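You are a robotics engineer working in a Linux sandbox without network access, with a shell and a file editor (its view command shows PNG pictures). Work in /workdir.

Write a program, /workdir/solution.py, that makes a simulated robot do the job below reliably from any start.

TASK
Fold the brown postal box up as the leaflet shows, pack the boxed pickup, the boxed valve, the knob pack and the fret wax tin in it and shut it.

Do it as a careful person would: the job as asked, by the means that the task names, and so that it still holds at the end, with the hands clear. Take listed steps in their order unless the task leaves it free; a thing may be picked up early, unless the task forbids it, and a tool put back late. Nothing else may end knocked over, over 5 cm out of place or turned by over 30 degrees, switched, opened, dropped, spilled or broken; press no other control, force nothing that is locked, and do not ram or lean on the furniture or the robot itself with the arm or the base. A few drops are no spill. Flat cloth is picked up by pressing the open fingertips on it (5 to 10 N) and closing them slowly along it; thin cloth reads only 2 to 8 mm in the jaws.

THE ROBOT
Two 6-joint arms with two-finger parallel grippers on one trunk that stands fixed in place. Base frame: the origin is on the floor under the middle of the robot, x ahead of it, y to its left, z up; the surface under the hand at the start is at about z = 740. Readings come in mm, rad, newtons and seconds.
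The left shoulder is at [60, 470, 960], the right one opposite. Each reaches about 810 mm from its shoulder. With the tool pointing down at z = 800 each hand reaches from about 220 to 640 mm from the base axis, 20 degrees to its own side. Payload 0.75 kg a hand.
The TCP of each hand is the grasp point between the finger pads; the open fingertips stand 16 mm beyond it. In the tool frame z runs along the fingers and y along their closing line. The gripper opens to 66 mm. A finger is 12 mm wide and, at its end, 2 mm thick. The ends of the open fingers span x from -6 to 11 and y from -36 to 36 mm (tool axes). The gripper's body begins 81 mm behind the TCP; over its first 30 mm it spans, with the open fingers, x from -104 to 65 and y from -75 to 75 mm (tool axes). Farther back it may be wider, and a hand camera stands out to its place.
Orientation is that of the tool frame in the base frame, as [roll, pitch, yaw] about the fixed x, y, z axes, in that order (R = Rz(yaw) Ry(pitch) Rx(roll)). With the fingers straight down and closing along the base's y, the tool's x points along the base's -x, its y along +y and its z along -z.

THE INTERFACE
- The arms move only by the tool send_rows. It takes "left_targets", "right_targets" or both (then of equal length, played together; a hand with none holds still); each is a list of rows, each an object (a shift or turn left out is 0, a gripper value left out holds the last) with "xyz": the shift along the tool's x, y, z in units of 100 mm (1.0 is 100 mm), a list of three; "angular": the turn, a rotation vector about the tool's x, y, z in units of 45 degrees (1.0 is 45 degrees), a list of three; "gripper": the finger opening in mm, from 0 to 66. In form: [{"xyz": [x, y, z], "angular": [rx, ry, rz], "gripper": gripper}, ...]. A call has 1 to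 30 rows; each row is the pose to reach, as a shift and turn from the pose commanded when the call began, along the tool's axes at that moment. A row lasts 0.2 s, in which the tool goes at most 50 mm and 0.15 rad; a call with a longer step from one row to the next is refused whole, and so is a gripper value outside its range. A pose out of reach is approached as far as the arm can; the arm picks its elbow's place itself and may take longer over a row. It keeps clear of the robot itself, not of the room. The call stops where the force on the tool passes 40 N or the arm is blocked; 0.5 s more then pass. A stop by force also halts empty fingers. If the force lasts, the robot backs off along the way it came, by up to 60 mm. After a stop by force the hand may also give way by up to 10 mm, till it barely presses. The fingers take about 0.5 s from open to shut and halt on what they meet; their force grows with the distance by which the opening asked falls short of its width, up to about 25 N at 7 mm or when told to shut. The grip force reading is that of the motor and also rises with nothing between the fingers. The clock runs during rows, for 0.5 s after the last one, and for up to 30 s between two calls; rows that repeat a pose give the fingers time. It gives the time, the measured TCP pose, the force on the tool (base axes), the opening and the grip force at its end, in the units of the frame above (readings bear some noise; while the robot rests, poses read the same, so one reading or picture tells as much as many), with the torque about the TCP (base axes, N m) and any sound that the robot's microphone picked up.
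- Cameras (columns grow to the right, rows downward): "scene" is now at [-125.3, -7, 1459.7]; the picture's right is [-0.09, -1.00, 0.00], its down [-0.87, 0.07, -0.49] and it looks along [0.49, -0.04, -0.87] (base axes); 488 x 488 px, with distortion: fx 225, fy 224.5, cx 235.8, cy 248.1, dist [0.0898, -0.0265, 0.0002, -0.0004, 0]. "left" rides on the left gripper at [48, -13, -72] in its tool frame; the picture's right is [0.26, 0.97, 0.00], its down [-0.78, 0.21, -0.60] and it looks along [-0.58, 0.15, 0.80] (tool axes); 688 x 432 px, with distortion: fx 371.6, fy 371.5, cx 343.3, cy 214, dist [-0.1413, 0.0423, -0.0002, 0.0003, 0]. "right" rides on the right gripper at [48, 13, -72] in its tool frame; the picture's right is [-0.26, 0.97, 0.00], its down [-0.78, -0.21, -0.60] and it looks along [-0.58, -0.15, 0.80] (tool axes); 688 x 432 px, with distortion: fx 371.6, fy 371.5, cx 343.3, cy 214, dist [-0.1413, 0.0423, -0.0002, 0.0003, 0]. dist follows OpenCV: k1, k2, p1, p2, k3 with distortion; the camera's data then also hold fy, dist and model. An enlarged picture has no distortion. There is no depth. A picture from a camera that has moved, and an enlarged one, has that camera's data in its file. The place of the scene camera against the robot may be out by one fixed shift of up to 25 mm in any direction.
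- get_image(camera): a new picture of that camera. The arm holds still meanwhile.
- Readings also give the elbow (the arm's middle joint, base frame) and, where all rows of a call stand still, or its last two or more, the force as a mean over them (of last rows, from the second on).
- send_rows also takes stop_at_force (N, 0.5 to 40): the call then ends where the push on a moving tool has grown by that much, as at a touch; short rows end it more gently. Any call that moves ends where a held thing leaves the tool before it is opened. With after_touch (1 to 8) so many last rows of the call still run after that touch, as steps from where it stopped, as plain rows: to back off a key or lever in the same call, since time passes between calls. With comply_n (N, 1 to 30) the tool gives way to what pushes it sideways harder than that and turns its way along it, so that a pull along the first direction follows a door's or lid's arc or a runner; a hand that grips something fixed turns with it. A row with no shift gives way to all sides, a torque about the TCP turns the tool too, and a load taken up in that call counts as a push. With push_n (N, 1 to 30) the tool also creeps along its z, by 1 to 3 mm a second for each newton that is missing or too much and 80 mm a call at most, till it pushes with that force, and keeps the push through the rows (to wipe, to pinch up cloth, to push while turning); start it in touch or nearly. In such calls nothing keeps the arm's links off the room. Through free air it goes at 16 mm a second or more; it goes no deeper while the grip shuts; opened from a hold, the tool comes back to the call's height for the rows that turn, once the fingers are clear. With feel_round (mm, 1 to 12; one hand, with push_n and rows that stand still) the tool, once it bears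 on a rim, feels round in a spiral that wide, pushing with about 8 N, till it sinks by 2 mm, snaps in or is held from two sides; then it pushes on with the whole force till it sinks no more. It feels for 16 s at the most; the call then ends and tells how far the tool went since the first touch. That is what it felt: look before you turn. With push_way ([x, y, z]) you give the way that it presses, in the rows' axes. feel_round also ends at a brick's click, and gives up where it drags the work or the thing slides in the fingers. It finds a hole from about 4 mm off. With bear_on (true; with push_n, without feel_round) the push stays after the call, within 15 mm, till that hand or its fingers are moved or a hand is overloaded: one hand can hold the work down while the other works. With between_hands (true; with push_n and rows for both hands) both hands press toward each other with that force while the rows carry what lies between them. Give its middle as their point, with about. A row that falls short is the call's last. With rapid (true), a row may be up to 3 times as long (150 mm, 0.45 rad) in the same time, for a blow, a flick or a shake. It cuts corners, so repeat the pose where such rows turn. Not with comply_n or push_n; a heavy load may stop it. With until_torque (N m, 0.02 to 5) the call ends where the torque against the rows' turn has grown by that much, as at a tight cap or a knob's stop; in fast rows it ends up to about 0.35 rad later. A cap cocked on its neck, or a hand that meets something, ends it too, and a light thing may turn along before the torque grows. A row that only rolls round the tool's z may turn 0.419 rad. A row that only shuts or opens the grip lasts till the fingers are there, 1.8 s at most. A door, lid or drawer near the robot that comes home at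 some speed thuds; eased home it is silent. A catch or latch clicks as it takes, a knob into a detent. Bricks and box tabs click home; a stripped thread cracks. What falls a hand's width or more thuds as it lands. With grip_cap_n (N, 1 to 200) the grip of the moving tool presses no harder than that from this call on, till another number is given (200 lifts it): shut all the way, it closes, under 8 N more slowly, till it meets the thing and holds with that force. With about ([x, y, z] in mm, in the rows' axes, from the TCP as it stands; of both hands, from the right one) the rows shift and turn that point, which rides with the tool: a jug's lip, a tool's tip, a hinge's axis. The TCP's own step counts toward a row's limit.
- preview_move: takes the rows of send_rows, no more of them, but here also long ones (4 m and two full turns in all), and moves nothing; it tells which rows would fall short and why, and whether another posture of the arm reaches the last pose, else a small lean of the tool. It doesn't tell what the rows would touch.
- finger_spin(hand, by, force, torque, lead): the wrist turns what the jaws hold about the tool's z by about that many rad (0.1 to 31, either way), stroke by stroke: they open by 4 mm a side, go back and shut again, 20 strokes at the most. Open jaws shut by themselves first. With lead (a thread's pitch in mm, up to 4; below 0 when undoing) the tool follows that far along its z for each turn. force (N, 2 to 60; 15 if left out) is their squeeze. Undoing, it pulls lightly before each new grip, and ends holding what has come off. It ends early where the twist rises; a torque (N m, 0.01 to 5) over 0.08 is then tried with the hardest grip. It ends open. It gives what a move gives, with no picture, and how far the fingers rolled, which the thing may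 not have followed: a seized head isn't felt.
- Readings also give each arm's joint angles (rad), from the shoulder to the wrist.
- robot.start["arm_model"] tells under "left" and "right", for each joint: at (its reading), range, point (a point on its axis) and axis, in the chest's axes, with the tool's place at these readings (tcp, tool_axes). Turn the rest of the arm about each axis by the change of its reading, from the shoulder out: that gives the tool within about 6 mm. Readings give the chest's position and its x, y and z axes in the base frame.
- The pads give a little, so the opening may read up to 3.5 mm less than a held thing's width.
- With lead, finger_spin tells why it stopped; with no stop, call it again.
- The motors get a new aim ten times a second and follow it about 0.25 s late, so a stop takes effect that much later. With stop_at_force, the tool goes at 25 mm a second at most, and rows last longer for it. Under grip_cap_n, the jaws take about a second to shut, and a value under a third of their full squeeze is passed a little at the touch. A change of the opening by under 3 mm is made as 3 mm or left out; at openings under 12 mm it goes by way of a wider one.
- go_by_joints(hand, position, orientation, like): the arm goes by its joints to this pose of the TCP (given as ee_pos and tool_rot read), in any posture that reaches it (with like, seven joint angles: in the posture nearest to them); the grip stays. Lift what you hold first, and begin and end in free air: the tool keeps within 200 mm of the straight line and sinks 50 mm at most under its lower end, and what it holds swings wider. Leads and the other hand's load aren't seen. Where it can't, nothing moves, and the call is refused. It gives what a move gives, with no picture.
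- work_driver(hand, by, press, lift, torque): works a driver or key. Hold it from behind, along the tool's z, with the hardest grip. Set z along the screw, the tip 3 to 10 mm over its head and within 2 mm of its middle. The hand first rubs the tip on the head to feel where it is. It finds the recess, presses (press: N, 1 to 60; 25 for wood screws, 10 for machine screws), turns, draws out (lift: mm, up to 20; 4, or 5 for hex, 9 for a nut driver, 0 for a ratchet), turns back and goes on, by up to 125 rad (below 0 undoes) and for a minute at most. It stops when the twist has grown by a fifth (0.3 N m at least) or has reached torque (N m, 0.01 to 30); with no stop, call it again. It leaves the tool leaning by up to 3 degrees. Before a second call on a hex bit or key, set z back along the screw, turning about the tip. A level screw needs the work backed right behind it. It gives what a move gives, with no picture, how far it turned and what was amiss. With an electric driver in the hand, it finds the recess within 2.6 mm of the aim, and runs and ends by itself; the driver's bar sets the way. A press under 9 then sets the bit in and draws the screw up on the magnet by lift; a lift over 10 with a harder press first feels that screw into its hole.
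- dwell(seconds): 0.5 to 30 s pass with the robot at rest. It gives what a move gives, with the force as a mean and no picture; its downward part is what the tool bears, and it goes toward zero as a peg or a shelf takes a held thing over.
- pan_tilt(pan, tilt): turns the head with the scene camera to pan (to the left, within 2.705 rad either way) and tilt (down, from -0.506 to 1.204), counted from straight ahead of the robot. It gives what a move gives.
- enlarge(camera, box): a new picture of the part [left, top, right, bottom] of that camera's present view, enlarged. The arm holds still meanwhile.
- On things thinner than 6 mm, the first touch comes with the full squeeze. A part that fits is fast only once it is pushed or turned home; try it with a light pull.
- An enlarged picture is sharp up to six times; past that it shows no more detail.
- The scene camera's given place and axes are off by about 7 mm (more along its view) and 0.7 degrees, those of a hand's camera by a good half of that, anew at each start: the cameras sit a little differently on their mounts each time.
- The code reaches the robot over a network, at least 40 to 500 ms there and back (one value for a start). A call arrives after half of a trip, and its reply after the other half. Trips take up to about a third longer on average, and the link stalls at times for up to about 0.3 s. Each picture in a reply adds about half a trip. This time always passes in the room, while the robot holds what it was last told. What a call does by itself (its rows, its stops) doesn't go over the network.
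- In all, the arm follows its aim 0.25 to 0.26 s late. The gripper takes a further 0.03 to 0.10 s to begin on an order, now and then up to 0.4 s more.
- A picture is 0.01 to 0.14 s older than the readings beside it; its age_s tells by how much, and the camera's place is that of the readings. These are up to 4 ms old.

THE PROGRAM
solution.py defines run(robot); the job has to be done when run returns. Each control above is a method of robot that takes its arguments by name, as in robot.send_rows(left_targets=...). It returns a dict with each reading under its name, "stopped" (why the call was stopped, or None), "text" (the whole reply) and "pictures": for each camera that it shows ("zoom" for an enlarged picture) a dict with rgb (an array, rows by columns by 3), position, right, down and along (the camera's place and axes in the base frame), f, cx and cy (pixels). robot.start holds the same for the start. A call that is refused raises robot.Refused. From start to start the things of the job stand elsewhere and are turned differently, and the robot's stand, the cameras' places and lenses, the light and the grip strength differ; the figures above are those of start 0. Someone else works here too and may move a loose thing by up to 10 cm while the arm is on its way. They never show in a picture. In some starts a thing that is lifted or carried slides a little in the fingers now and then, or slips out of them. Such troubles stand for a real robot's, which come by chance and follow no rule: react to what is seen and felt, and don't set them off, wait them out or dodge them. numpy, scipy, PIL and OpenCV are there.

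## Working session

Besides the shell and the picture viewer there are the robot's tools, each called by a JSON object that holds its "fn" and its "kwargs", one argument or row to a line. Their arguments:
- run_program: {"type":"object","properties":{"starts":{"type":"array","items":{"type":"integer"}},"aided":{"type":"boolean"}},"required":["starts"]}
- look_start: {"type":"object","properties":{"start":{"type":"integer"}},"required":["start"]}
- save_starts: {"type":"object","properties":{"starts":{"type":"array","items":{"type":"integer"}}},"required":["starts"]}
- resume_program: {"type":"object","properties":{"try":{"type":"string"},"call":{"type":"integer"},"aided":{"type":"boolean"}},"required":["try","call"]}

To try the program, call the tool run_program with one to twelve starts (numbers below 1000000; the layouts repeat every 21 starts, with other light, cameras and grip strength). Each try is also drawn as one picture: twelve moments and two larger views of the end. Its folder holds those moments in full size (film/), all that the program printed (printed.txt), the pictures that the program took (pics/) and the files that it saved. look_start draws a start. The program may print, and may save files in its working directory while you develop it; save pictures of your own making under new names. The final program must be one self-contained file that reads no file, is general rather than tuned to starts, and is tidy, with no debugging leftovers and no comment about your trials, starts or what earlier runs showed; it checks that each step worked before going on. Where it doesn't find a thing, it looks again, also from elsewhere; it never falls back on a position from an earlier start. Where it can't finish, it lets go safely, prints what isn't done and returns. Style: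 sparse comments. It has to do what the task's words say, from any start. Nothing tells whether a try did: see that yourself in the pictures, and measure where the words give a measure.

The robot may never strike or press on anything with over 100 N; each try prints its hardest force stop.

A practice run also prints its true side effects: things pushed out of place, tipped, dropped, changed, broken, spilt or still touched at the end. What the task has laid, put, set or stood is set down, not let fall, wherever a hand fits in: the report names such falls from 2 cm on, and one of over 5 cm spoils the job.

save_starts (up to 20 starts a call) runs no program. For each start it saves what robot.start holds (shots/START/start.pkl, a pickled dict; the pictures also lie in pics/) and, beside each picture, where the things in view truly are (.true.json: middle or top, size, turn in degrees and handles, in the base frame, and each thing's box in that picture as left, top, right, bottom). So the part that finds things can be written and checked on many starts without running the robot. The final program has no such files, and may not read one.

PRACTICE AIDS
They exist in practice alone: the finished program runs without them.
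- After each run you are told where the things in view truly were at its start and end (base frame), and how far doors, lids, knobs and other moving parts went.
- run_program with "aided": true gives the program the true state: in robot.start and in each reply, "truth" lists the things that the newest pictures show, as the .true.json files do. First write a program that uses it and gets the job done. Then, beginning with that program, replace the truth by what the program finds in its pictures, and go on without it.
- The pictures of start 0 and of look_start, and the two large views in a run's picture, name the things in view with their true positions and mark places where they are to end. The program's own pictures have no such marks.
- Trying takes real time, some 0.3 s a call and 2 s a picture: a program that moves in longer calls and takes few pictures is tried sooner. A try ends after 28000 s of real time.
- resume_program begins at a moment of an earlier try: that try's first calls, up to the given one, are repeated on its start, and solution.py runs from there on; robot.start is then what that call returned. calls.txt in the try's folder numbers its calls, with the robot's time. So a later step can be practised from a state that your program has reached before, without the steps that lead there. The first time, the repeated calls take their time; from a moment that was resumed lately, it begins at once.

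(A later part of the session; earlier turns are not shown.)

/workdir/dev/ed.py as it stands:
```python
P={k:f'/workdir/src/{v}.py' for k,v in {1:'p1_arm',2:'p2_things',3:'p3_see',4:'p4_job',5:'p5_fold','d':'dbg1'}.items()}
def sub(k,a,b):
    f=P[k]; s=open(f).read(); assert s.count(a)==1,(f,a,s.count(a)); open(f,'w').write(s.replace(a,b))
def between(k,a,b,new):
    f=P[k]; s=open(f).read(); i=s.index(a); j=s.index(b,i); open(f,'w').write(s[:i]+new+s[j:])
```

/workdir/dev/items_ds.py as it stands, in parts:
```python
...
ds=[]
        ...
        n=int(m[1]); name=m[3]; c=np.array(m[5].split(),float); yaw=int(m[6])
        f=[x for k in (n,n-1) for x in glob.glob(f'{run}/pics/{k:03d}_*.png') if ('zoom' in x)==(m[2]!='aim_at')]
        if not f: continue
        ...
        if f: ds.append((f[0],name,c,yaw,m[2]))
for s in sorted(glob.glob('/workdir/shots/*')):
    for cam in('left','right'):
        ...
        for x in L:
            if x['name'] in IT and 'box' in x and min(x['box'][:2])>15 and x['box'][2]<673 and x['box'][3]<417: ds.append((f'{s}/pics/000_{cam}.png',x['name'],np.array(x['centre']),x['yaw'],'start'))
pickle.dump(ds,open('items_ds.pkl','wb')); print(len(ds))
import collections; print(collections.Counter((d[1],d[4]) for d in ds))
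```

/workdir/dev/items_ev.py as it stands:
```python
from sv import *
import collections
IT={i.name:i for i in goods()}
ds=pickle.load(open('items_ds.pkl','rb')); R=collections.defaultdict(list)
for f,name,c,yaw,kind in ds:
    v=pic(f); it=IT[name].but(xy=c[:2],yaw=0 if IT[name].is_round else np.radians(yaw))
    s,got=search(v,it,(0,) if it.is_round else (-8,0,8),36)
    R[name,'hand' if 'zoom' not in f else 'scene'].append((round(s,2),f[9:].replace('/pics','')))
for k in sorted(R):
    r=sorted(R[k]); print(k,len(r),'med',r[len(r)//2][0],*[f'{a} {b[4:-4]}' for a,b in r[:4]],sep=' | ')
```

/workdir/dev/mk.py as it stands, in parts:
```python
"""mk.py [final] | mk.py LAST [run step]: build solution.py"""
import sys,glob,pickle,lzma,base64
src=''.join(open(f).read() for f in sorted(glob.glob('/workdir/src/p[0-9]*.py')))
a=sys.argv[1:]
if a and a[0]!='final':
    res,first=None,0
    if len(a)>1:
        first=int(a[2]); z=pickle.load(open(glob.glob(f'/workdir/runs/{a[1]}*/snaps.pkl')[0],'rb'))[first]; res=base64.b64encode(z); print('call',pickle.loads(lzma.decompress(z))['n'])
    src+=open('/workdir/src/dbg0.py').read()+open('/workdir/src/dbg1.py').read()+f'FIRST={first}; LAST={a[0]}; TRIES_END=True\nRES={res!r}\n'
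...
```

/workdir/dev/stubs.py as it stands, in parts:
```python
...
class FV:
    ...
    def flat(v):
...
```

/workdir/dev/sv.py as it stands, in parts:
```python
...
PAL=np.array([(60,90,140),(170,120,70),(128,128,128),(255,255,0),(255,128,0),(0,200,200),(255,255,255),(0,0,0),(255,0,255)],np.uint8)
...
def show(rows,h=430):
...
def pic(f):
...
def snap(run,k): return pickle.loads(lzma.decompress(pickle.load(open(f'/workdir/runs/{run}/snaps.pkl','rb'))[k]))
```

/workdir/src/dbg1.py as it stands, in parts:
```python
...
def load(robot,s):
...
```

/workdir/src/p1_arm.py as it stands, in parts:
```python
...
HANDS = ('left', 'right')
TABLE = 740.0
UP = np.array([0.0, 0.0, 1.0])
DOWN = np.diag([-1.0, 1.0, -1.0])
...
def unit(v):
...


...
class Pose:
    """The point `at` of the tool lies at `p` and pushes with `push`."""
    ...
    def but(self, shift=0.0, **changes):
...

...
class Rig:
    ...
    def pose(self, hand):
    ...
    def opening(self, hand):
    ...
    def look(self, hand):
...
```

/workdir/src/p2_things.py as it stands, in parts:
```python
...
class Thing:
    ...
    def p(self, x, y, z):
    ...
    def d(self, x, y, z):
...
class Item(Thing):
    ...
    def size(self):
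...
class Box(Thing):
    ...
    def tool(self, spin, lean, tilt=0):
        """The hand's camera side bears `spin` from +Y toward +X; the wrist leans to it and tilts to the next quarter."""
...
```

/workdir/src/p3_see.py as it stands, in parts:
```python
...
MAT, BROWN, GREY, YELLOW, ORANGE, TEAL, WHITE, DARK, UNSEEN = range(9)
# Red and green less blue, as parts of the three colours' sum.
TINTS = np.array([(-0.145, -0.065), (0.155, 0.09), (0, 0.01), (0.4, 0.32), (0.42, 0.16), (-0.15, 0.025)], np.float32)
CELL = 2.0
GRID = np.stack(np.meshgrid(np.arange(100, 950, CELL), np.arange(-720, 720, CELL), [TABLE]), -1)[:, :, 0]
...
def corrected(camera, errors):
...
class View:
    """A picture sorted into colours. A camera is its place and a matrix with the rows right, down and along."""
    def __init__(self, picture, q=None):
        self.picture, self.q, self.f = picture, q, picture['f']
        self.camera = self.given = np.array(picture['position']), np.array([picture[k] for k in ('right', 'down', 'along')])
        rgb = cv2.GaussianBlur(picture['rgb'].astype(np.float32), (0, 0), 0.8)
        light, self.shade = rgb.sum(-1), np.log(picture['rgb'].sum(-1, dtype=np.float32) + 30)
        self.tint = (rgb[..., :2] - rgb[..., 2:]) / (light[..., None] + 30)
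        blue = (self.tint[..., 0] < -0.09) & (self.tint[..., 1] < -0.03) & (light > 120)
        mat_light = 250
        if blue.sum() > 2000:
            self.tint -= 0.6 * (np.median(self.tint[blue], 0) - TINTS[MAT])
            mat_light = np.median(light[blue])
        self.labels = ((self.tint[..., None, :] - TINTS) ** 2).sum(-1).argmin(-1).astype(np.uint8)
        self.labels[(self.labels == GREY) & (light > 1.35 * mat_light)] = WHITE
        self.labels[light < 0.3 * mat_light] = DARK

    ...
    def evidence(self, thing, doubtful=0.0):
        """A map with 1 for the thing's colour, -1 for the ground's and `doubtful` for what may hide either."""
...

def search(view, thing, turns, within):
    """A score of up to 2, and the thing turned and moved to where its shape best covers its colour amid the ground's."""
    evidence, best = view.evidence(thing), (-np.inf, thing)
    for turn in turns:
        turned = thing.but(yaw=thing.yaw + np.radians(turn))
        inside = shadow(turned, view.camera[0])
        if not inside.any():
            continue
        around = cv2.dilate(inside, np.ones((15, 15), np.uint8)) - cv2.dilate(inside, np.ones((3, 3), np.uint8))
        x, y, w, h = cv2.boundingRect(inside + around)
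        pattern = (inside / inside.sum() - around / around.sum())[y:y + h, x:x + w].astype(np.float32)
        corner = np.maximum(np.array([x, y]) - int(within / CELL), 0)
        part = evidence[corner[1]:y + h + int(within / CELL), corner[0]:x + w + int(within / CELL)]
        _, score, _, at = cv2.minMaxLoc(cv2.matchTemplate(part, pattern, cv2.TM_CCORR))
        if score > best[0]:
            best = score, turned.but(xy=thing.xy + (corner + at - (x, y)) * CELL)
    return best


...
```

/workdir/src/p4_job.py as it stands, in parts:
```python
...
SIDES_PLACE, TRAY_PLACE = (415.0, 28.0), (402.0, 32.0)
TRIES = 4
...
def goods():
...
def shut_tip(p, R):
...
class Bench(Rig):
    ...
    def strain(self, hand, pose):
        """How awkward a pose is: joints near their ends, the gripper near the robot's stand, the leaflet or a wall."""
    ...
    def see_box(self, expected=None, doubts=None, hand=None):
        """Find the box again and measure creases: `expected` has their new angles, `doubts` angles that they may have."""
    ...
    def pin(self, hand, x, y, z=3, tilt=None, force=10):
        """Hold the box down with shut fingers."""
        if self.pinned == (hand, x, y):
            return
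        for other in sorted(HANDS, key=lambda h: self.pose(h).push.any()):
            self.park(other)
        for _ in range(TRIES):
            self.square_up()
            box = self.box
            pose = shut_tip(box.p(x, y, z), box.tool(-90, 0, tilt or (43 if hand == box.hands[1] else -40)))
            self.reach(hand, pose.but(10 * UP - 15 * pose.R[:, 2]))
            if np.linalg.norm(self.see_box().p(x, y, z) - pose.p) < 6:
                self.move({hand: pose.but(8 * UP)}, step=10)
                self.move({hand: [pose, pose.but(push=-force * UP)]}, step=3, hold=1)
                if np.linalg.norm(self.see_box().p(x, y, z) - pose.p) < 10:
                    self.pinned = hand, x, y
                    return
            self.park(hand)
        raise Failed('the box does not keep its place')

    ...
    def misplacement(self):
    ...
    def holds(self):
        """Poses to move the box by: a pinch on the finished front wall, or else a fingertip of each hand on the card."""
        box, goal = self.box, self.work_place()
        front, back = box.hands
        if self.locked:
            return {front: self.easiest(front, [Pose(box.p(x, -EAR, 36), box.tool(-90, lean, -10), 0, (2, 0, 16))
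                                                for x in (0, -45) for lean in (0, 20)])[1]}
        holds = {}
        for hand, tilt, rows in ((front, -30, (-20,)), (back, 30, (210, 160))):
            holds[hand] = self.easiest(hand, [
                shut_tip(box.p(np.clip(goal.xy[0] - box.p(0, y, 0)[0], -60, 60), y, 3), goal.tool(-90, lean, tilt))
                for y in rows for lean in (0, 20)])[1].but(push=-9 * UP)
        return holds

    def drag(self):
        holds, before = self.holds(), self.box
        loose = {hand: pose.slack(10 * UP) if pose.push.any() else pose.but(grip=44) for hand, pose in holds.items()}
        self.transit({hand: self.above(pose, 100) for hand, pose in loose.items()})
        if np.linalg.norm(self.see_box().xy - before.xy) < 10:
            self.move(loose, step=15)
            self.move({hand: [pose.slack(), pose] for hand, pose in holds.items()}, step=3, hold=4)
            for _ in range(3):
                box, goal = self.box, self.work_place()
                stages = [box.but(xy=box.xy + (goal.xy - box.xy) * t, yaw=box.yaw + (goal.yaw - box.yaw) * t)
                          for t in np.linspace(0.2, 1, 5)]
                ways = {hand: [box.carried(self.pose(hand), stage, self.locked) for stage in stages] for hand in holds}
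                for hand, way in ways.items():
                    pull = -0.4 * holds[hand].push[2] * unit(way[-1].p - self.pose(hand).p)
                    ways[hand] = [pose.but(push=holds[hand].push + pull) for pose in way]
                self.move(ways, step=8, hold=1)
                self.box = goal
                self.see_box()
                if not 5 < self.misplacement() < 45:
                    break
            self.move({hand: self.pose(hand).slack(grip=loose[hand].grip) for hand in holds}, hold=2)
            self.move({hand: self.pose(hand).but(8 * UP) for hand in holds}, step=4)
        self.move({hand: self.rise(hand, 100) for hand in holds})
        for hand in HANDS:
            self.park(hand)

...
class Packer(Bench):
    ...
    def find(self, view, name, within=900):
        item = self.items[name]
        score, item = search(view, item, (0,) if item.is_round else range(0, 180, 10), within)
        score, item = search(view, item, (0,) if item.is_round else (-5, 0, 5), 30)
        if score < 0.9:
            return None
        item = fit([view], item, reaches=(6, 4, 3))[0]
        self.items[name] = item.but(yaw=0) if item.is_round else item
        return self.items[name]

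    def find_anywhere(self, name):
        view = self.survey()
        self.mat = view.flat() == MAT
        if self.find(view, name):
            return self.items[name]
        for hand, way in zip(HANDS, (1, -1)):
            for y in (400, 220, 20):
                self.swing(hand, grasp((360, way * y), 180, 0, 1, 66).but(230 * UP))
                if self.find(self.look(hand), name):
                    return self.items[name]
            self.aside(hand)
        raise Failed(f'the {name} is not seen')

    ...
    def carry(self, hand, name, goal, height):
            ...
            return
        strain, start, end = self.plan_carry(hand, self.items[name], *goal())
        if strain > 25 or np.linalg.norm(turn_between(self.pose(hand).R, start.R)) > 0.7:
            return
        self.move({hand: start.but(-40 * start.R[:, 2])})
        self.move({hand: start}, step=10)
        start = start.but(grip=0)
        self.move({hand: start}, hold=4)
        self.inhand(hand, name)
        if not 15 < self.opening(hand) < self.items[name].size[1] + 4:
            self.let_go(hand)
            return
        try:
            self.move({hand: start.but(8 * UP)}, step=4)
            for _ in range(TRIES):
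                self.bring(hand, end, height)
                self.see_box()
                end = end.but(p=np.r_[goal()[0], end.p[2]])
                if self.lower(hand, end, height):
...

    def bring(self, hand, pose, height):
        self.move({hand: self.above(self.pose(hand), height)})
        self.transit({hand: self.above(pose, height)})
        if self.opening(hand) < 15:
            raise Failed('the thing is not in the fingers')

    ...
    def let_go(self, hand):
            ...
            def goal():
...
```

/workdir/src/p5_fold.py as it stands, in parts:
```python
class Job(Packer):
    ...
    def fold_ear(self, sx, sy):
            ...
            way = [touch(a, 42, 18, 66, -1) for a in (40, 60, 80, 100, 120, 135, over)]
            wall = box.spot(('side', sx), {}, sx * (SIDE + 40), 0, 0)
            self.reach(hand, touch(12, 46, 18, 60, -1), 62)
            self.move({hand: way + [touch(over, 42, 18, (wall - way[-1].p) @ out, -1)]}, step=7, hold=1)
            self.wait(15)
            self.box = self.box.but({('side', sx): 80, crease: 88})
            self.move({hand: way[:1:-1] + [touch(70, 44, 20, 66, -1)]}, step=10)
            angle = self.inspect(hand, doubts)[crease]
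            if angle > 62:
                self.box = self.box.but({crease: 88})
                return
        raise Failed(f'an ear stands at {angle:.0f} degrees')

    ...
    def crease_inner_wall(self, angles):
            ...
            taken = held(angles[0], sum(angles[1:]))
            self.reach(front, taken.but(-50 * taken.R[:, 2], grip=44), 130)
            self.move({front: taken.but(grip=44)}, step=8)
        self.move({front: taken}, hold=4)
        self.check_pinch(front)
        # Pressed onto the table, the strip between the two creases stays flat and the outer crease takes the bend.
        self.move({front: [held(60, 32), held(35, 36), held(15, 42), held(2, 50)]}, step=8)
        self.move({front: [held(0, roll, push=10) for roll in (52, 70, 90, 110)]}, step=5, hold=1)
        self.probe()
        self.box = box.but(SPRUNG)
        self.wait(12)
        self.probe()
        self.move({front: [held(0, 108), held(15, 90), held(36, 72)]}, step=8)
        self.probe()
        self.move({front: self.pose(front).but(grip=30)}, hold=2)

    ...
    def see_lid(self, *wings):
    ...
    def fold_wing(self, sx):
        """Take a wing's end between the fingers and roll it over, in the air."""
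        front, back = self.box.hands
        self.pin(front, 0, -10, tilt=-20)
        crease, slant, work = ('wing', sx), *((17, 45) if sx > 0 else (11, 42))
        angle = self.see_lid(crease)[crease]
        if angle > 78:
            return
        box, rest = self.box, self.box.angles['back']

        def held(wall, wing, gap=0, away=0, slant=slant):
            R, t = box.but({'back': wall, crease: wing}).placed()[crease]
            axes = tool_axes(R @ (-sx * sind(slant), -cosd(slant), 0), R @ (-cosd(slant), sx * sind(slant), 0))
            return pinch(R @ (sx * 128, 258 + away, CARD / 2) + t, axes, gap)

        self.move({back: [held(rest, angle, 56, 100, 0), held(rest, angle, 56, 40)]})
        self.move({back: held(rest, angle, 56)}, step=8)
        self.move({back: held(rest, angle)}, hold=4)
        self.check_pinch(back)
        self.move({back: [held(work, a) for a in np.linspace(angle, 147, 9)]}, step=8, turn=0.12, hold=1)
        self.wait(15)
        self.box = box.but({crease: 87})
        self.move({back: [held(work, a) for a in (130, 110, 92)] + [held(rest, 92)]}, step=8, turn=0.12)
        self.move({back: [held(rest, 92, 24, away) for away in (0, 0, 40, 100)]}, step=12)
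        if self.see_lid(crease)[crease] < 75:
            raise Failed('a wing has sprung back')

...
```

```bash
cd /workdir/dev; python3 - <<'E'
s=open('items_ds.py').read()
s=s.replace("    seen={}\n","""    seen={}
    calls=[(int(l.split()[0]),l.split()[-1]) for l in open(run+'/calls.txt') if l.split()[-1] in('enlarge','get_image')]
    P=sorted(glob.glob(run+'/pics/*.png'),key=lambda f:int(os.path.basename(f).split('_')[0])); M={c[0]:p for c,p in zip(calls[::-1],P[::-1])}
    try: se=snap(os.path.basename(run),1)['se']
    except Exception: continue
""")
a=s.index("        f=[x for k"); b=s.index("for s in sorted(glob.glob('/workdir/shots")
s=s[:a]+"""        if m[2]=='clear_way': n-=1
        if n not in M or ('zoom' in M[n])==(m[2]=='aim_at'): continue
        key=(name,m[2]=='aim_at',tuple((c/30).round()))
        if key in seen: continue
        seen[key]=1
        ds.append((M[n],name,c,yaw,se if 'zoom' in M[n] else None))
"""+s[b:]
s=s.replace("x['yaw'],'start')","x['yaw'],None)").replace("(d[1],d[4])","(d[1],d[4] is None)")
open('items_ds.py','w').write(s)
s=open('items_ev.py').read()
s=s.replace("v=pic(f);","v=pic(f); v.camera=v.given if kind is None else corrected(v.given,kind);")
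s=s.replace("else 'scene']","else 'scene','shots' in f]")
open('items_ev.py','w').write(s)
E
python3 items_ds.py; python3 items_ev.py
```

```text
333
Counter({('knob pack', True): 62, ('boxed pickup', True): 44, ('boxed valve', True): 43, ('fret wax tin', True): 43, ('knob pack', False): 42, ('boxed pickup', False): 33, ('boxed valve', False): 33, ('fret wax tin', False): 33})
('boxed pickup', 'hand', False) | 15 | med | 1.54 | 1.05 /048_start32/455_right | 1.3 /047_start36/426_right | 1.38 /050_start38/457_right | 1.39 /048_start35/495_right
('boxed pickup', 'hand', True) | 29 | med | 1.57 | 0.35 s/37/000_right | 0.43 s/14/000_right | 0.54 s/36/000_right | 0.57 s/18/000_right
('boxed pickup', 'scene', False) | 33 | med | 1.58 | 1.36 /048_start31/070_zoom | 1.41 /047_start33/070_zoom | 1.42 /048_start33/070_zoom | 1.43 /048_start31/092_zoom
('boxed valve', 'hand', False) | 15 | med | 1.34 | 1.14 /047_start36/073_right | 1.24 /048_start32/205_right | 1.28 /047_start36/447_right | 1.28 /048_start35/516_right
('boxed valve', 'hand', True) | 28 | med | 1.31 | 0.33 s/33/000_right | 0.44 s/5/000_right | 0.55 s/27/000_right | 0.56 s/6/000_right
('boxed valve', 'scene', False) | 33 | med | 1.35 | 1.18 /050_start38/496_zoom | 1.24 /047_start33/070_zoom | 1.25 /047_start36/090_zoom | 1.26 /050_start38/070_zoom
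('fret wax tin', 'hand', False) | 16 | med | 1.7 | 0.07 /050_start39/097_left | 0.93 /047_start25/075_left | 0.97 /048_start25/075_left | 1.39 /047_start23/100_left
('fret wax tin', 'hand', True) | 27 | med | 1.45 | 0.46 s/21/000_left | 0.53 s/3/000_left | 0.53 s/35/000_left | 0.59 s/39/000_left
('fret wax tin', 'scene', False) | 33 | med | 1.43 | 1.23 /047_start23/116_zoom | 1.26 /048_start25/070_zoom | 1.28 /047_start25/092_zoom | 1.29 /047_start23/073_zoom
('knob pack', 'hand', False) | 25 | med | 1.82 | 0.07 /050_start40/502_left | 1.5 /047_start36/470_left | 1.5 /048_start26/075_left | 1.52 /050_start26/075_left
('knob pack', 'hand', True) | 37 | med | 1.61 | 0.21 s/6/000_left | 0.29 s/9/000_left | 0.37 s/25/000_left | 0.39 s/15/000_left
('knob pack', 'scene', False) | 42 | med | 1.77 | 1.31 /050_start40/497_zoom | 1.33 /050_start37/735_zoom | 1.36 /047_start23/633_zoom | 1.37 /048_start32/515_zoom
```

```bash
cd /workdir/dev; python3 - <<'E'
from ed import *
between(3,"# Red and green less blue","CELL = 2.0",'''# Red and green less blue, as parts of the three colours' sum. Warm colours pale in a bright picture.
TINTS = np.array([(-0.145, -0.065), (0.155, 0.09), (0, 0.01), (0.4, 0.32), (0.42, 0.16), (-0.15, 0.025),
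                  (0.25, 0.135), (0.24, 0.21), (0.32, 0.115)], np.float32)
COLOURS = np.array([MAT, BROWN, GREY, YELLOW, ORANGE, TEAL, BROWN, YELLOW, ORANGE], np.uint8)
''')
sub(3,"self.labels = ((self.tint[..., None, :] - TINTS) ** 2).sum(-1).argmin(-1).astype(np.uint8)","self.labels = COLOURS[((self.tint[..., None, :] - TINTS) ** 2).sum(-1).argmin(-1)]")
E
python3 items_ev.py
python3 - <<'E'
import sys; sys.path.insert(0,'/workdir/dev')
from sv import *
fs=['shots/37/pics/000_right','shots/33/pics/000_right','shots/21/pics/000_left','shots/6/pics/000_left','runs/050_start39/pics/097_left','runs/047_start25/pics/075_left']
V=[pic('/workdir/'+f+'.png') for f in fs]
show([[x for v in V[i:i+2] for x in (v.picture['rgb'],PAL[v.labels])] for i in (0,2,4)],h=250)
E
```

```text
('boxed pickup', 'hand', False) | 15 | med | 1.54 | 1.05 /048_start32/455_right | 1.3 /047_start36/426_right | 1.38 /050_start38/457_right | 1.39 /048_start35/495_right
('boxed pickup', 'hand', True) | 29 | med | 1.57 | 0.35 s/37/000_right | 0.43 s/14/000_right | 0.54 s/36/000_right | 0.57 s/18/000_right
('boxed pickup', 'scene', False) | 33 | med | 1.58 | 1.36 /048_start31/070_zoom | 1.41 /047_start33/070_zoom | 1.42 /048_start33/070_zoom | 1.43 /048_start31/092_zoom
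('boxed valve', 'hand', False) | 15 | med | 1.37 | 1.17 /047_start36/073_right | 1.27 /048_start32/205_right | 1.33 /048_start32/476_right | 1.33 /048_start35/516_right
('boxed valve', 'hand', True) | 28 | med | 1.37 | 0.33 s/33/000_right | 0.45 s/5/000_right | 0.58 s/27/000_right | 0.63 s/6/000_right
('boxed valve', 'scene', False) | 33 | med | 1.41 | 1.2 /050_start38/496_zoom | 1.31 /047_start33/070_zoom | 1.33 /050_start28/513_zoom | 1.33 /050_start38/070_zoom
('fret wax tin', 'hand', False) | 16 | med | 1.84 | 1.42 /047_start23/100_left | 1.48 /047_start23/639_left | 1.64 /050_start26/529_left | 1.71 /050_start28/204_left
('fret wax tin', 'hand', True) | 27 | med | 1.56 | 0.5 s/3/000_left | 0.58 s/21/000_left | 0.58 s/35/000_left | 0.68 s/33/000_left
('fret wax tin', 'scene', False) | 33 | med | 1.6 | 1.49 /047_start23/116_zoom | 1.5 /050_start37/073_zoom | 1.51 /047_start23/073_zoom | 1.53 /048_start25/092_zoom
('knob pack', 'hand', False) | 25 | med | 1.82 | 0.07 /050_start40/502_left | 1.5 /047_start36/470_left | 1.5 /048_start26/075_left | 1.52 /050_start26/075_left
('knob pack', 'hand', True) | 37 | med | 1.61 | 0.21 s/6/000_left | 0.29 s/9/000_left | 0.37 s/25/000_left | 0.39 s/15/000_left
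('knob pack', 'scene', False) | 42 | med | 1.77 | 1.3 /050_start40/497_zoom | 1.32 /050_start37/735_zoom | 1.37 /047_start23/633_zoom | 1.37 /048_start32/515_zoom
```

View /workdir/pics/m.png

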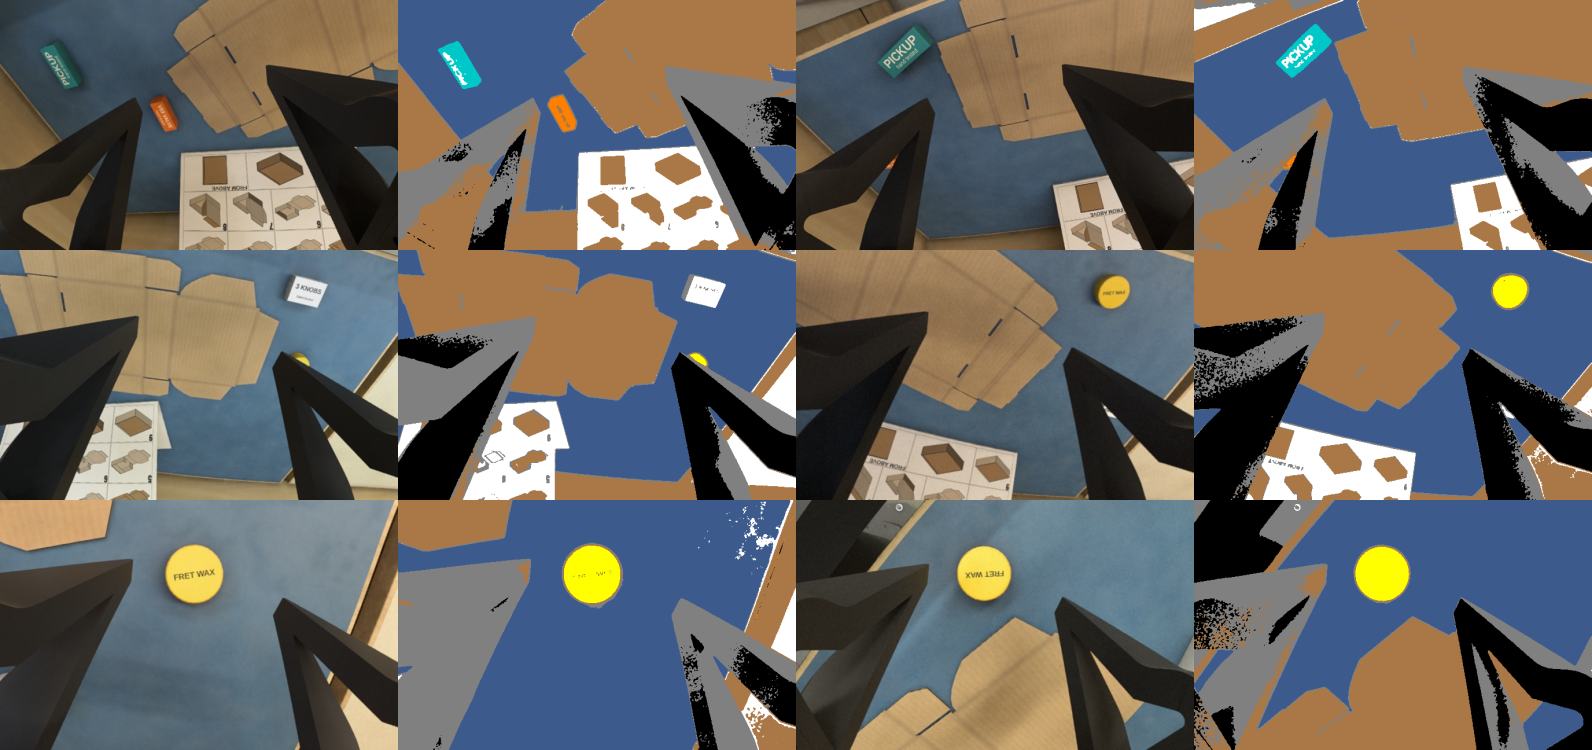

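```bash
cd /workdir/dev; python3 - <<'E'
from sv import *
import os
res=[]
fs=sorted(glob.glob('/workdir/shots/*/pics/000_[lr]*t.png'))
for run in sorted(glob.glob('/workdir/runs/04[7-9]_*')+glob.glob('/workdir/runs/05*')):
    P=sorted(glob.glob(run+'/pics/*t.png')); fs+=P[2:22:4]+P[24::6]
for f in fs:
    v=pic(f); n=np.bincount(v.labels.ravel(),minlength=9)
    if n[BROWN]<20000: continue
    old=((v.tint[...,None,:]-TINTS[:6])**2).sum(-1).argmin(-1)
    ch=(old==BROWN)&np.isin(v.labels,(YELLOW,ORANGE))
    res.append((round(ch.sum()/n[BROWN],3),int(ch.sum()),f[9:]))
res.sort(reverse=True); print(len(res)); print(*res[:12],sep='\n')
V=[pic('/workdir/'+r[2]) for r in res[:6]]
show([[x for v in V[i:i+2] for x in (v.picture['rgb'],PAL[v.labels])] for i in (0,2,4)],h=250)
E
```

```text
228
(np.float64(0.247), 7499, 'runs/050_start39/pics/506_left.png')
(np.float64(0.246), 7457, 'runs/050_start39/pics/284_left.png')
(np.float64(0.244), 7473, 'runs/050_start39/pics/328_left.png')
(np.float64(0.242), 7532, 'runs/050_start39/pics/550_left.png')
(np.float64(0.24), 7469, 'runs/050_start39/pics/374_left.png')
(np.float64(0.24), 7452, 'runs/050_start39/pics/418_left.png')
(np.float64(0.238), 7431, 'runs/050_start39/pics/463_left.png')
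(np.float64(0.238), 7407, 'runs/050_start39/pics/145_left.png')
(np.float64(0.238), 7401, 'runs/050_start39/pics/192_left.png')
(np.float64(0.233), 7321, 'runs/050_start39/pics/238_left.png')
(np.float64(0.233), 7309, 'runs/050_start39/pics/097_left.png')
(np.float64(0.048), 1152, 'runs/050_start28/pics/547_left.png')
```

View /workdir/pics/m.png

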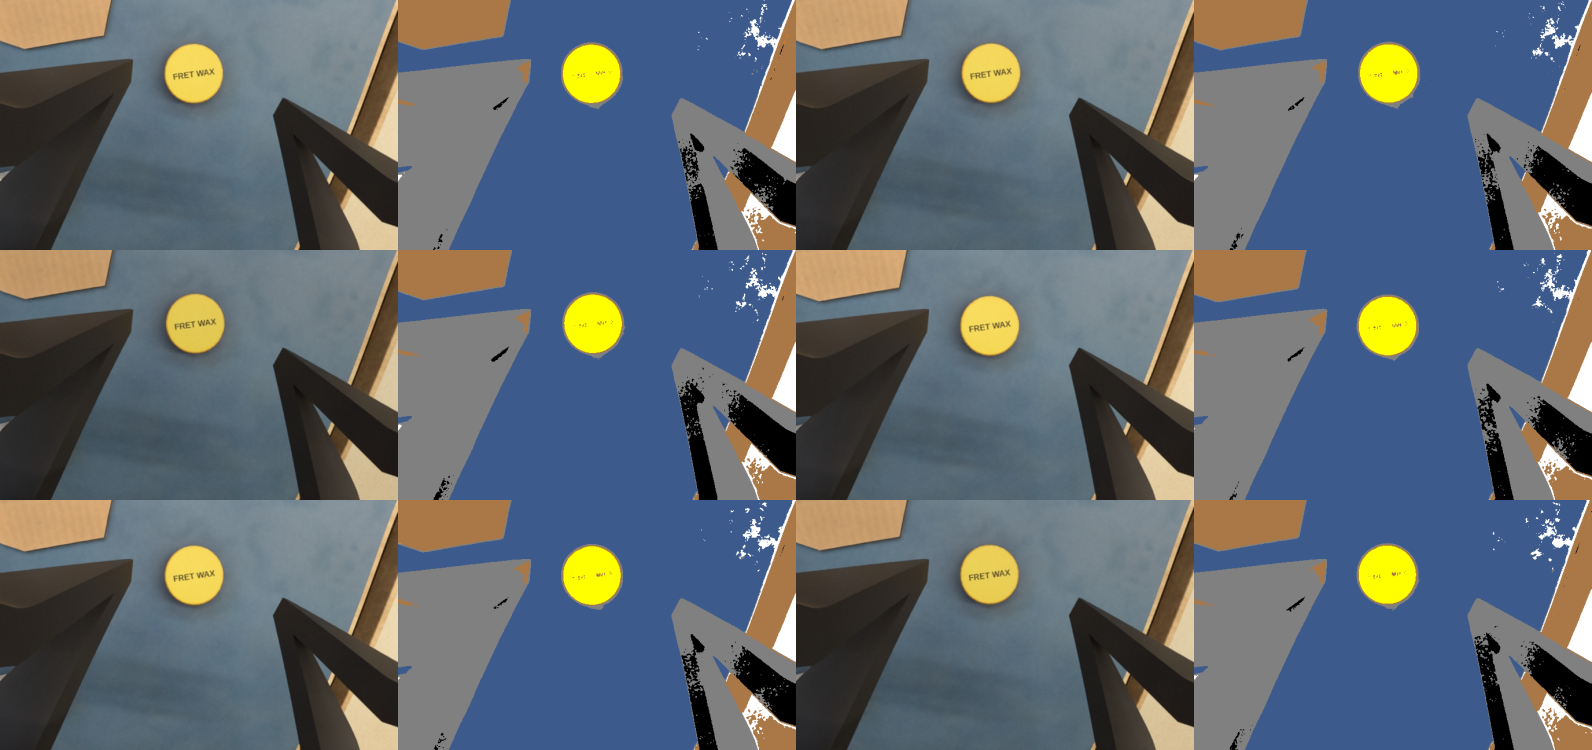

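```bash
cd /workdir/dev; python3 - <<'E'
from sv import *
import os
res=[]
fs=sorted(glob.glob('/workdir/shots/*/pics/000_[lr]*t.png'))
for run in sorted(glob.glob('/workdir/runs/04[7-9]_*')+glob.glob('/workdir/runs/05*')):
    if '39' in run: continue
    P=sorted(glob.glob(run+'/pics/*t.png')); fs+=P[2:22:4]+P[24::4]
for f in fs:
    v=pic(f); n=np.bincount(v.labels.ravel(),minlength=9)
    if n[BROWN]<20000: continue
    old=((v.tint[...,None,:]-TINTS[:6])**2).sum(-1).argmin(-1)
    ch=(old==BROWN)&np.isin(v.labels,(YELLOW,ORANGE))
    res.append((round(float(ch.sum()/n[BROWN]),3),int(ch.sum()),f[9:]))
res.sort(reverse=True); print(len(res)); print(*res[:6],sep='\n')
V=[pic('/workdir/'+r[2]) for r in res[:4]]
v=pic('/workdir/runs/050_start40/pics/557_zoom.png'); s=snap('050_start40',14); v.camera=corrected(v.given,s['se'])
H=s['head']; 
show([[x for v in V[i:i+2] for x in (v.picture['rgb'],PAL[v.labels])] for i in (0,2)]+[[v.picture['rgb'],PAL[v.labels],PAL[v.flat()][::-1].transpose(1,0,2)[::-1,::-1][:, ::1],np.dstack([H*4]*3)[::-1].transpose(1,0,2)[::-1,::-1]]],h=250)
it=goods()[2]
for xy,w in(((376,3),30),((450,0),900)):
    sc,i=search(v,it.but(xy=xy),range(0,180,10),w); print(sc,i.xy)
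E
```

```text
226
(0.027, 3047, 'runs/047_start25/pics/009_left.png')
(0.027, 3012, 'runs/048_start25/pics/009_left.png')
(0.017, 540, 'runs/050_start26/pics/533_left.png')
(0.007, 735, 'shots/25/pics/000_left.png')
(0.005, 327, 'runs/048_start33/pics/526_left.png')
(0.004, 348, 'runs/050_start28/pics/032_left.png')
1.2937021255493164 [384.   5.]
1.3071051836013794 [ 682. -330.]
```

View /workdir/pics/m.png

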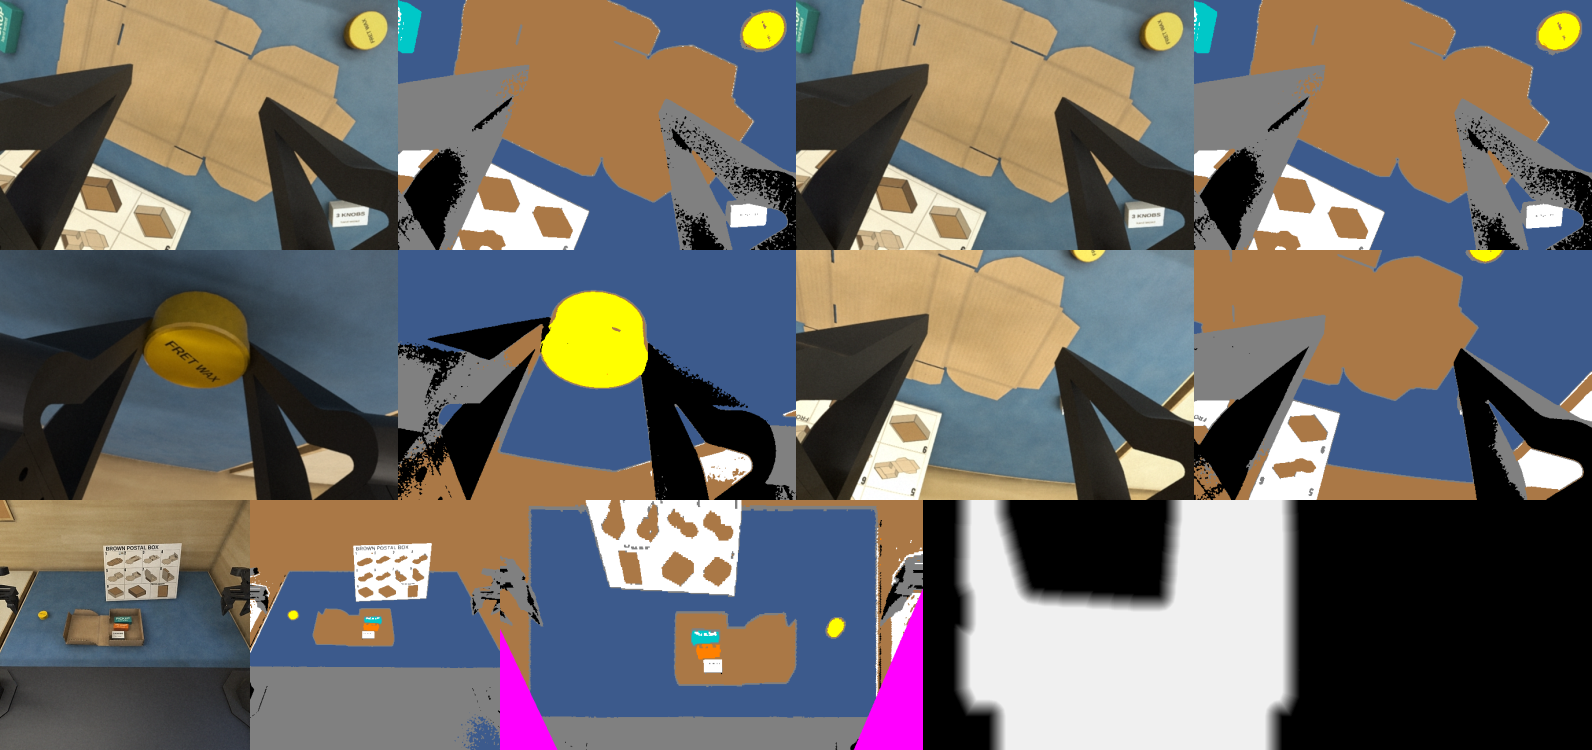

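```bash
cd /workdir/dev; python3 - <<'E'
from ed import *
sub(3,'''def search(view, thing, turns, within):''','''def search(view, thing, turns, within, where=1):''')
sub(3,"evidence, best = view.evidence(thing), (-np.inf, thing)","evidence, best = np.minimum(view.evidence(thing), where), (-np.inf, thing)")
sub(4,'''        item = self.items[name]
        score, item = search(view, item, (0,) if item.is_round else range(0, 180, 10), within)
        score, item = search(view, item, (0,) if item.is_round else (-5, 0, 5), 30)
''','''        item, free = self.items[name], self.headroom > 8
        score, item = search(view, item, (0,) if item.is_round else range(0, 180, 10), within, free)
        score, item = search(view, item, (0,) if item.is_round else (-5, 0, 5), 30, free)
''')
sub(4,"        if self.find(view, name):\n            return self.items[name]\n        for hand","        if self.find(view, name, 20) or self.find(view, name):\n            return self.items[name]\n        for hand")
sub(4,'''        for _ in range(TRIES):
            self.see_box()
            if self.misplacement() < (20 if self.locked else 10 if self.place == SIDES_PLACE else 14):''','''        for tries in range(TRIES + 1):
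            self.see_box()
            if self.misplacement() < (20 if self.locked else 10 if self.place == SIDES_PLACE else 14) + tries:''')
between(4,"        holds = {}\n        for hand, tilt, rows","    def drag(self)",'''        holds, ahead = {}, (-20,) if 'inner' in box.angles else (-20, -108, -168)
        for hand, tilt, rows in ((front, -30, ahead), (back, 30, (160, 210, 260, 310))):
            poses = [shut_tip(box.p(np.clip(goal.xy[0] - box.p(0, y, 0)[0], -60, 60), y, 3), goal.tool(-90, lean, tilt))
                     for y in rows for lean in (0, 20)]
            holds[hand] = min(poses, key=lambda pose: self.strain(hand, pose) + max(0, TABLE_EDGE - pose.p[0])
                              - np.linalg.norm(pose.p - box.origin) / 40).but(push=-9 * UP)
        return holds

''')
sub(1,"TABLE = 740.0\n","TABLE, TABLE_EDGE = 740.0, 335.0\n")
sub(4,"pull = -0.4 * holds","pull = -0.6 * holds")
sub(5,"        if angle > 78:\n            return\n        box, rest","        if angle > 62:\n            return\n        box, rest")
sub(5,"if self.see_lid(crease)[crease] < 75:","if self.see_lid(crease)[crease] <= 62:")
E
python3 - <<'E'
import sys; sys.path.insert(0,'/workdir/dev')
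from sv import *
IT={i.name:i for i in goods()}
for f in sorted(glob.glob('/workdir/runs/050*/hand_*.pkl')):
    d=pickle.load(open(f,'rb')); png,meta,cam=d['views'][0]; v=View(dict(meta,rgb=cv2.imdecode(png,1))); v.camera=cam
    it=IT[d['name']].but(xy=d['item'][0],yaw=d['item'][1]); P=Pose(**d['pose'])
    s,g=search(v,it,(0,),50); ax=unit(P.R[:2,0]); ay=P.R[:2,1]
    t=np.array(d['true']['centre'][:2]) if d['true'] else np.full(2,np.nan)
    print(f[18:],d['name'][-5:],f'{s:.2f} off along {(g.xy-P.p[:2])@ax:.0f} across {(g.xy-P.p[:2])@ay:.0f} | true {(t-P.p[:2])@ax:.0f} {(t-P.p[:2])@ay:.0f}')
E
```

```text
start26/hand_062.pkl  pack 1.24 off along -3 across 3 | true 1 5
start26/hand_415.pkl ickup 1.06 off along 2 across -0 | true -3 2
start26/hand_436.pkl valve 0.94 off along 2 across 2 | true -4 -2
start26/hand_459.pkl  pack 1.29 off along -4 across -2 | true 3 0
start26/hand_480.pkl x tin 1.62 off along 0 across 4 | true 1 6
start28/hand_062.pkl  pack 1.24 off along 0 across 0 | true 7 -0
start28/hand_174.pkl x tin 1.52 off along -1 across 3 | true 7 1
start28/hand_426.pkl ickup 1.13 off along 3 across 3 | true 2 3
start28/hand_448.pkl valve 1.07 off along 4 across -2 | true 5 -0
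start28/hand_470.pkl  pack 1.20 off along -0 across -2 | true 7 0
start28/hand_493.pkl x tin 1.56 off along 0 across 0 | true 6 -0
start37/hand_062.pkl valve 1.32 off along -4 across -0 | true -9 6
start37/hand_081.pkl  pack 1.30 off along 0 across -2 | true -1 3
start37/hand_616.pkl ickup 1.12 off along 0 across 0 | true -9 6
start37/hand_638.pkl valve 1.26 off along -4 across 0 | true -11 -3
start37/hand_659.pkl  pack 1.32 off along -0 across -2 | true 0 4
start37/hand_682.pkl x tin 1.59 off along -0 across 4 | true -2 9
start38/hand_062.pkl  pack 1.31 off along -1 across 2 | true -2 -1
start38/hand_174.pkl x tin 1.76 off along 2 across -1 | true 1 -2
start38/hand_410.pkl ickup 1.27 off along -4 across 2 | true 3 1
start38/hand_431.pkl valve 1.16 off along -0 across 4 | true 5 1
start38/hand_454.pkl  pack 1.40 off along -2 across -4 | true 0 -4
start38/hand_477.pkl x tin 1.68 off along 0 across 0 | true -1 -2
start39/hand_062.pkl valve 1.21 off along 0 across 0 | true 3 1
start40/hand_062.pkl  pack 1.41 off along -3 across 1 | true -4 7
start40/hand_389.pkl ickup 0.97 off along 2 across 4 | true -3 8
start40/hand_410.pkl valve 1.00 off along -6 across 4 | true -6 1
start40/hand_433.pkl  pack 1.30 off along -3 across -1 | true -8 3
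```

```bash
cd /workdir/dev; python3 - <<'E'
from ed import *
sub(4,'''        self.inhand(hand, name)
        if not 15 < self.opening(hand) < self.items[name].size[1] + 4:
            self.let_go(hand)''','''        if not self.is_held(hand, self.items[name]):
            self.let_go(hand)''')
sub(4,'''    def bring(self, hand, pose, height):''','''    def is_held(self, hand, item):
        """True if the fingers have closed across the thing's width, near its middle."""
        score, seen = search(self.look(hand), item, (0,), 50)
        return 15 < self.opening(hand) < item.size[1] + 4 and (score < 0.8 or np.linalg.norm(seen.xy - item.xy) < 14)

    def bring(self, hand, pose, height):''')
s=open(P[5]).read().replace("        self.probe()\n",""); open(P[5],'w').write(s)
E
cat fake2.py | head -80; python3 mk.py final; for n in 21 24 27 29; do timeout 280 python3 fake2.py $n | grep -vE "\|" | tail -3 & if [ $n = 24 ]; then wait; fi; done; wait
```

```text
"""kinematic dry run of solution.py with clearance checks"""
import sys,pickle,json,os
exec(open('/workdir/solution.py').read()); exec(open('/workdir/src/dbg0.py').read()); exec(open('/workdir/dev/clear2.py').read())
np.set_printoptions(precision=1,suppress=True,linewidth=190)
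STATE=dict(box=None,items={}); TRACE={}
_aim=Arm.aim
def _a(s,w):
    r=_aim(s,w); TRACE.setdefault(s.hand,[]).append((s.q.copy(),w.grip)); return r
Arm.aim=_a
_mv=Rig.move
def _m(s,*a,**kw):
    for h in HANDS: TRACE[h]=[(s.arms[h].q.copy(),s.pose(h).grip)]
    _mv(s,*a,**kw); out={}; n=max(len(TRACE[h]) for h in HANDS)
    for i in range(n-1,0,-2): clearances({h:handpts(s.arms[h],*TRACE[h][min(i,len(TRACE[h])-1)]) for h in HANDS},STATE['box'],STATE['items'],out)
    msg=[f'{k}:{v:.0f}' for k,v in out.items()]
    for h in HANDS:
        Q=np.array([t[0] for t in TRACE[h]])
        if len(Q)>1:
            if Q[:,1].max()>1.15 or Q[:,2].min()<0.5: msg.append(f'{h[0]}.REACH {Q[:,1].max():.2f},{Q[:,2].min():.2f}')
            if abs(Q[:,4]).min()<0.15: msg.append(f'{h[0]}.SING {abs(Q[:,4]).min():.2f}')
            if abs(Q[:,5]).max()>2.85: msg.append(f'{h[0]}.ROLL {abs(Q[:,5]).max():.2f}')
            if abs(np.diff(Q,axis=0)).max()>0.25: msg.append(f'{h[0]}.JUMP {abs(np.diff(Q,axis=0)).max():.2f}')
            s.last[h+'_joint angles']=s.robot.cur[h+'_joint angles']=np.insert(Q[-1],2,0)
    f=sys._getframe(1); names=[]
    while f and len(names)<3 and f.f_code.co_name not in('<module>','attempt'):
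        if f.f_code.co_name[0]!='_': names.append(f'{f.f_code.co_name}:{f.f_lineno}')
        f=f.f_back
    if msg: print('  ',' < '.join(names),'|',' '.join(msg))
Rig.move=_m
class Fake:
    class Refused(Exception): pass
    def __init__(s,n):
        s.start=pickle.load(open(f'/workdir/shots/{n}/start.pkl','rb')); s.start['truth']=json.load(open(f'/workdir/shots/{n}/pics/000_scene.true.json'))['things']
        s.cur=dict(s.start,text='t: 0'); s.arms={h:Arm(h,s.start) for h in HANDS}; s.rows=0; s.calls=0
    def send_rows(s,**kw):
        s.calls+=1; s.rows+=max(len(kw.get(h+'_targets',[])) for h in HANDS)
        for h in HANDS:
            p0,R0=np.zeros(3),np.eye(3)
            for r in kw.get(h+'_targets',[]):
                p,R=np.array(r['xyz'])*100,rot(np.array(r['angular'])*np.pi/4)
                if np.linalg.norm(p-p0)>50 or np.linalg.norm(turn_between(R0,R))>0.15: print('  ROW TOO LONG')
                p0,R0=p,R
        return dict(s.cur)
    def go_by_joints(s,hand,position,orientation,like=None):
        q,e=s.arms[hand].read.inverse(np.array(position),Rotation.from_euler('xyz',orientation).as_matrix(),joints(s.cur,hand)); s.cur[hand+'_joint angles']=np.insert(q,2,0); return dict(s.cur)
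    def __getattr__(s,n):
        def f(**kw):
            r=dict(s.cur); r['pictures']=dict(r['pictures'],zoom=r['pictures']['scene']); return r
        return f
if os.path.exists('/workdir/dev/stubs.py') and 'Job' in globals(): exec(open('/workdir/dev/stubs.py').read())
os.chdir('/tmp'); FAKE=Fake(int(sys.argv[1])); run(FAKE); print('calls',FAKE.calls,'rows',FAKE.rows)Traceback (most recent call last):
  File "/workdir/dev/fake2.py", line 51, in <module>
    os.chdir('/tmp'); FAKE=Fake(int(sys.argv[1])); run(FAKE); print('calls',FAKE.calls,'rows',FAKE.rows)
                                                   ~~~^^^^^^
  File "<string>", line 1485, in run
  File "<string>", line 1470, in attempt
  File "<string>", line 1075, in clear_way
  File "<string>", line 1063, in set_aside
  File "<string>", line 19, in _carry
  File "<string>", line 994, in carry
  File "<string>", line 1018, in is_held
  File "<string>", line 523, in search
AttributeError: 'NoneType' object has no attribute 'evidence'
Traceback (most recent call last):
  File "/workdir/dev/fake2.py", line 51, in <module>
    os.chdir('/tmp'); FAKE=Fake(int(sys.argv[1])); run(FAKE); print('calls',FAKE.calls,'rows',FAKE.rows)
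                                                   ~~~^^^^^^
  File "<string>", line 1485, in run
  File "<string>", line 1470, in attempt
  File "<string>", line 1075, in clear_way
  File "<string>", line 1063, in set_aside
  File "<string>", line 19, in _carry
  File "<string>", line 994, in carry
  File "<string>", line 1018, in is_held
  File "<string>", line 523, in search
AttributeError: 'NoneType' object has no attribute 'evidence'
Traceback (most recent call last):
  File "/workdir/dev/fake2.py", line 51, in <module>
    os.chdir('/tmp'); FAKE=Fake(int(sys.argv[1])); run(FAKE); print('calls',FAKE.calls,'rows',FAKE.rows)
                                                   ~~~^^^^^^
  File "<string>", line 1485, in run
  File "<string>", line 1470, in attempt
  File "<string>", line 1075, in clear_way
  File "<string>", line 1063, in set_aside
  File "<string>", line 19, in _carry
  File "<string>", line 994, in carry
  File "<string>", line 1018, in is_held
  File "<string>", line 523, in search
AttributeError: 'NoneType' object has no attribute 'evidence'
Traceback (most recent call last):
  File "/workdir/dev/fake2.py", line 51, in <module>
    os.chdir('/tmp'); FAKE=Fake(int(sys.argv[1])); run(FAKE); print('calls',FAKE.calls,'rows',FAKE.rows)
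                                                   ~~~^^^^^^
  File "<string>", line 1485, in run
  File "<string>", line 1470, in attempt
  File "<string>", line 1075, in clear_way
  File "<string>", line 1063, in set_aside
  File "<string>", line 19, in _carry
  File "<string>", line 994, in carry
  File "<string>", line 1018, in is_held
  File "<string>", line 523, in search
AttributeError: 'NoneType' object has no attribute 'evidence'
```

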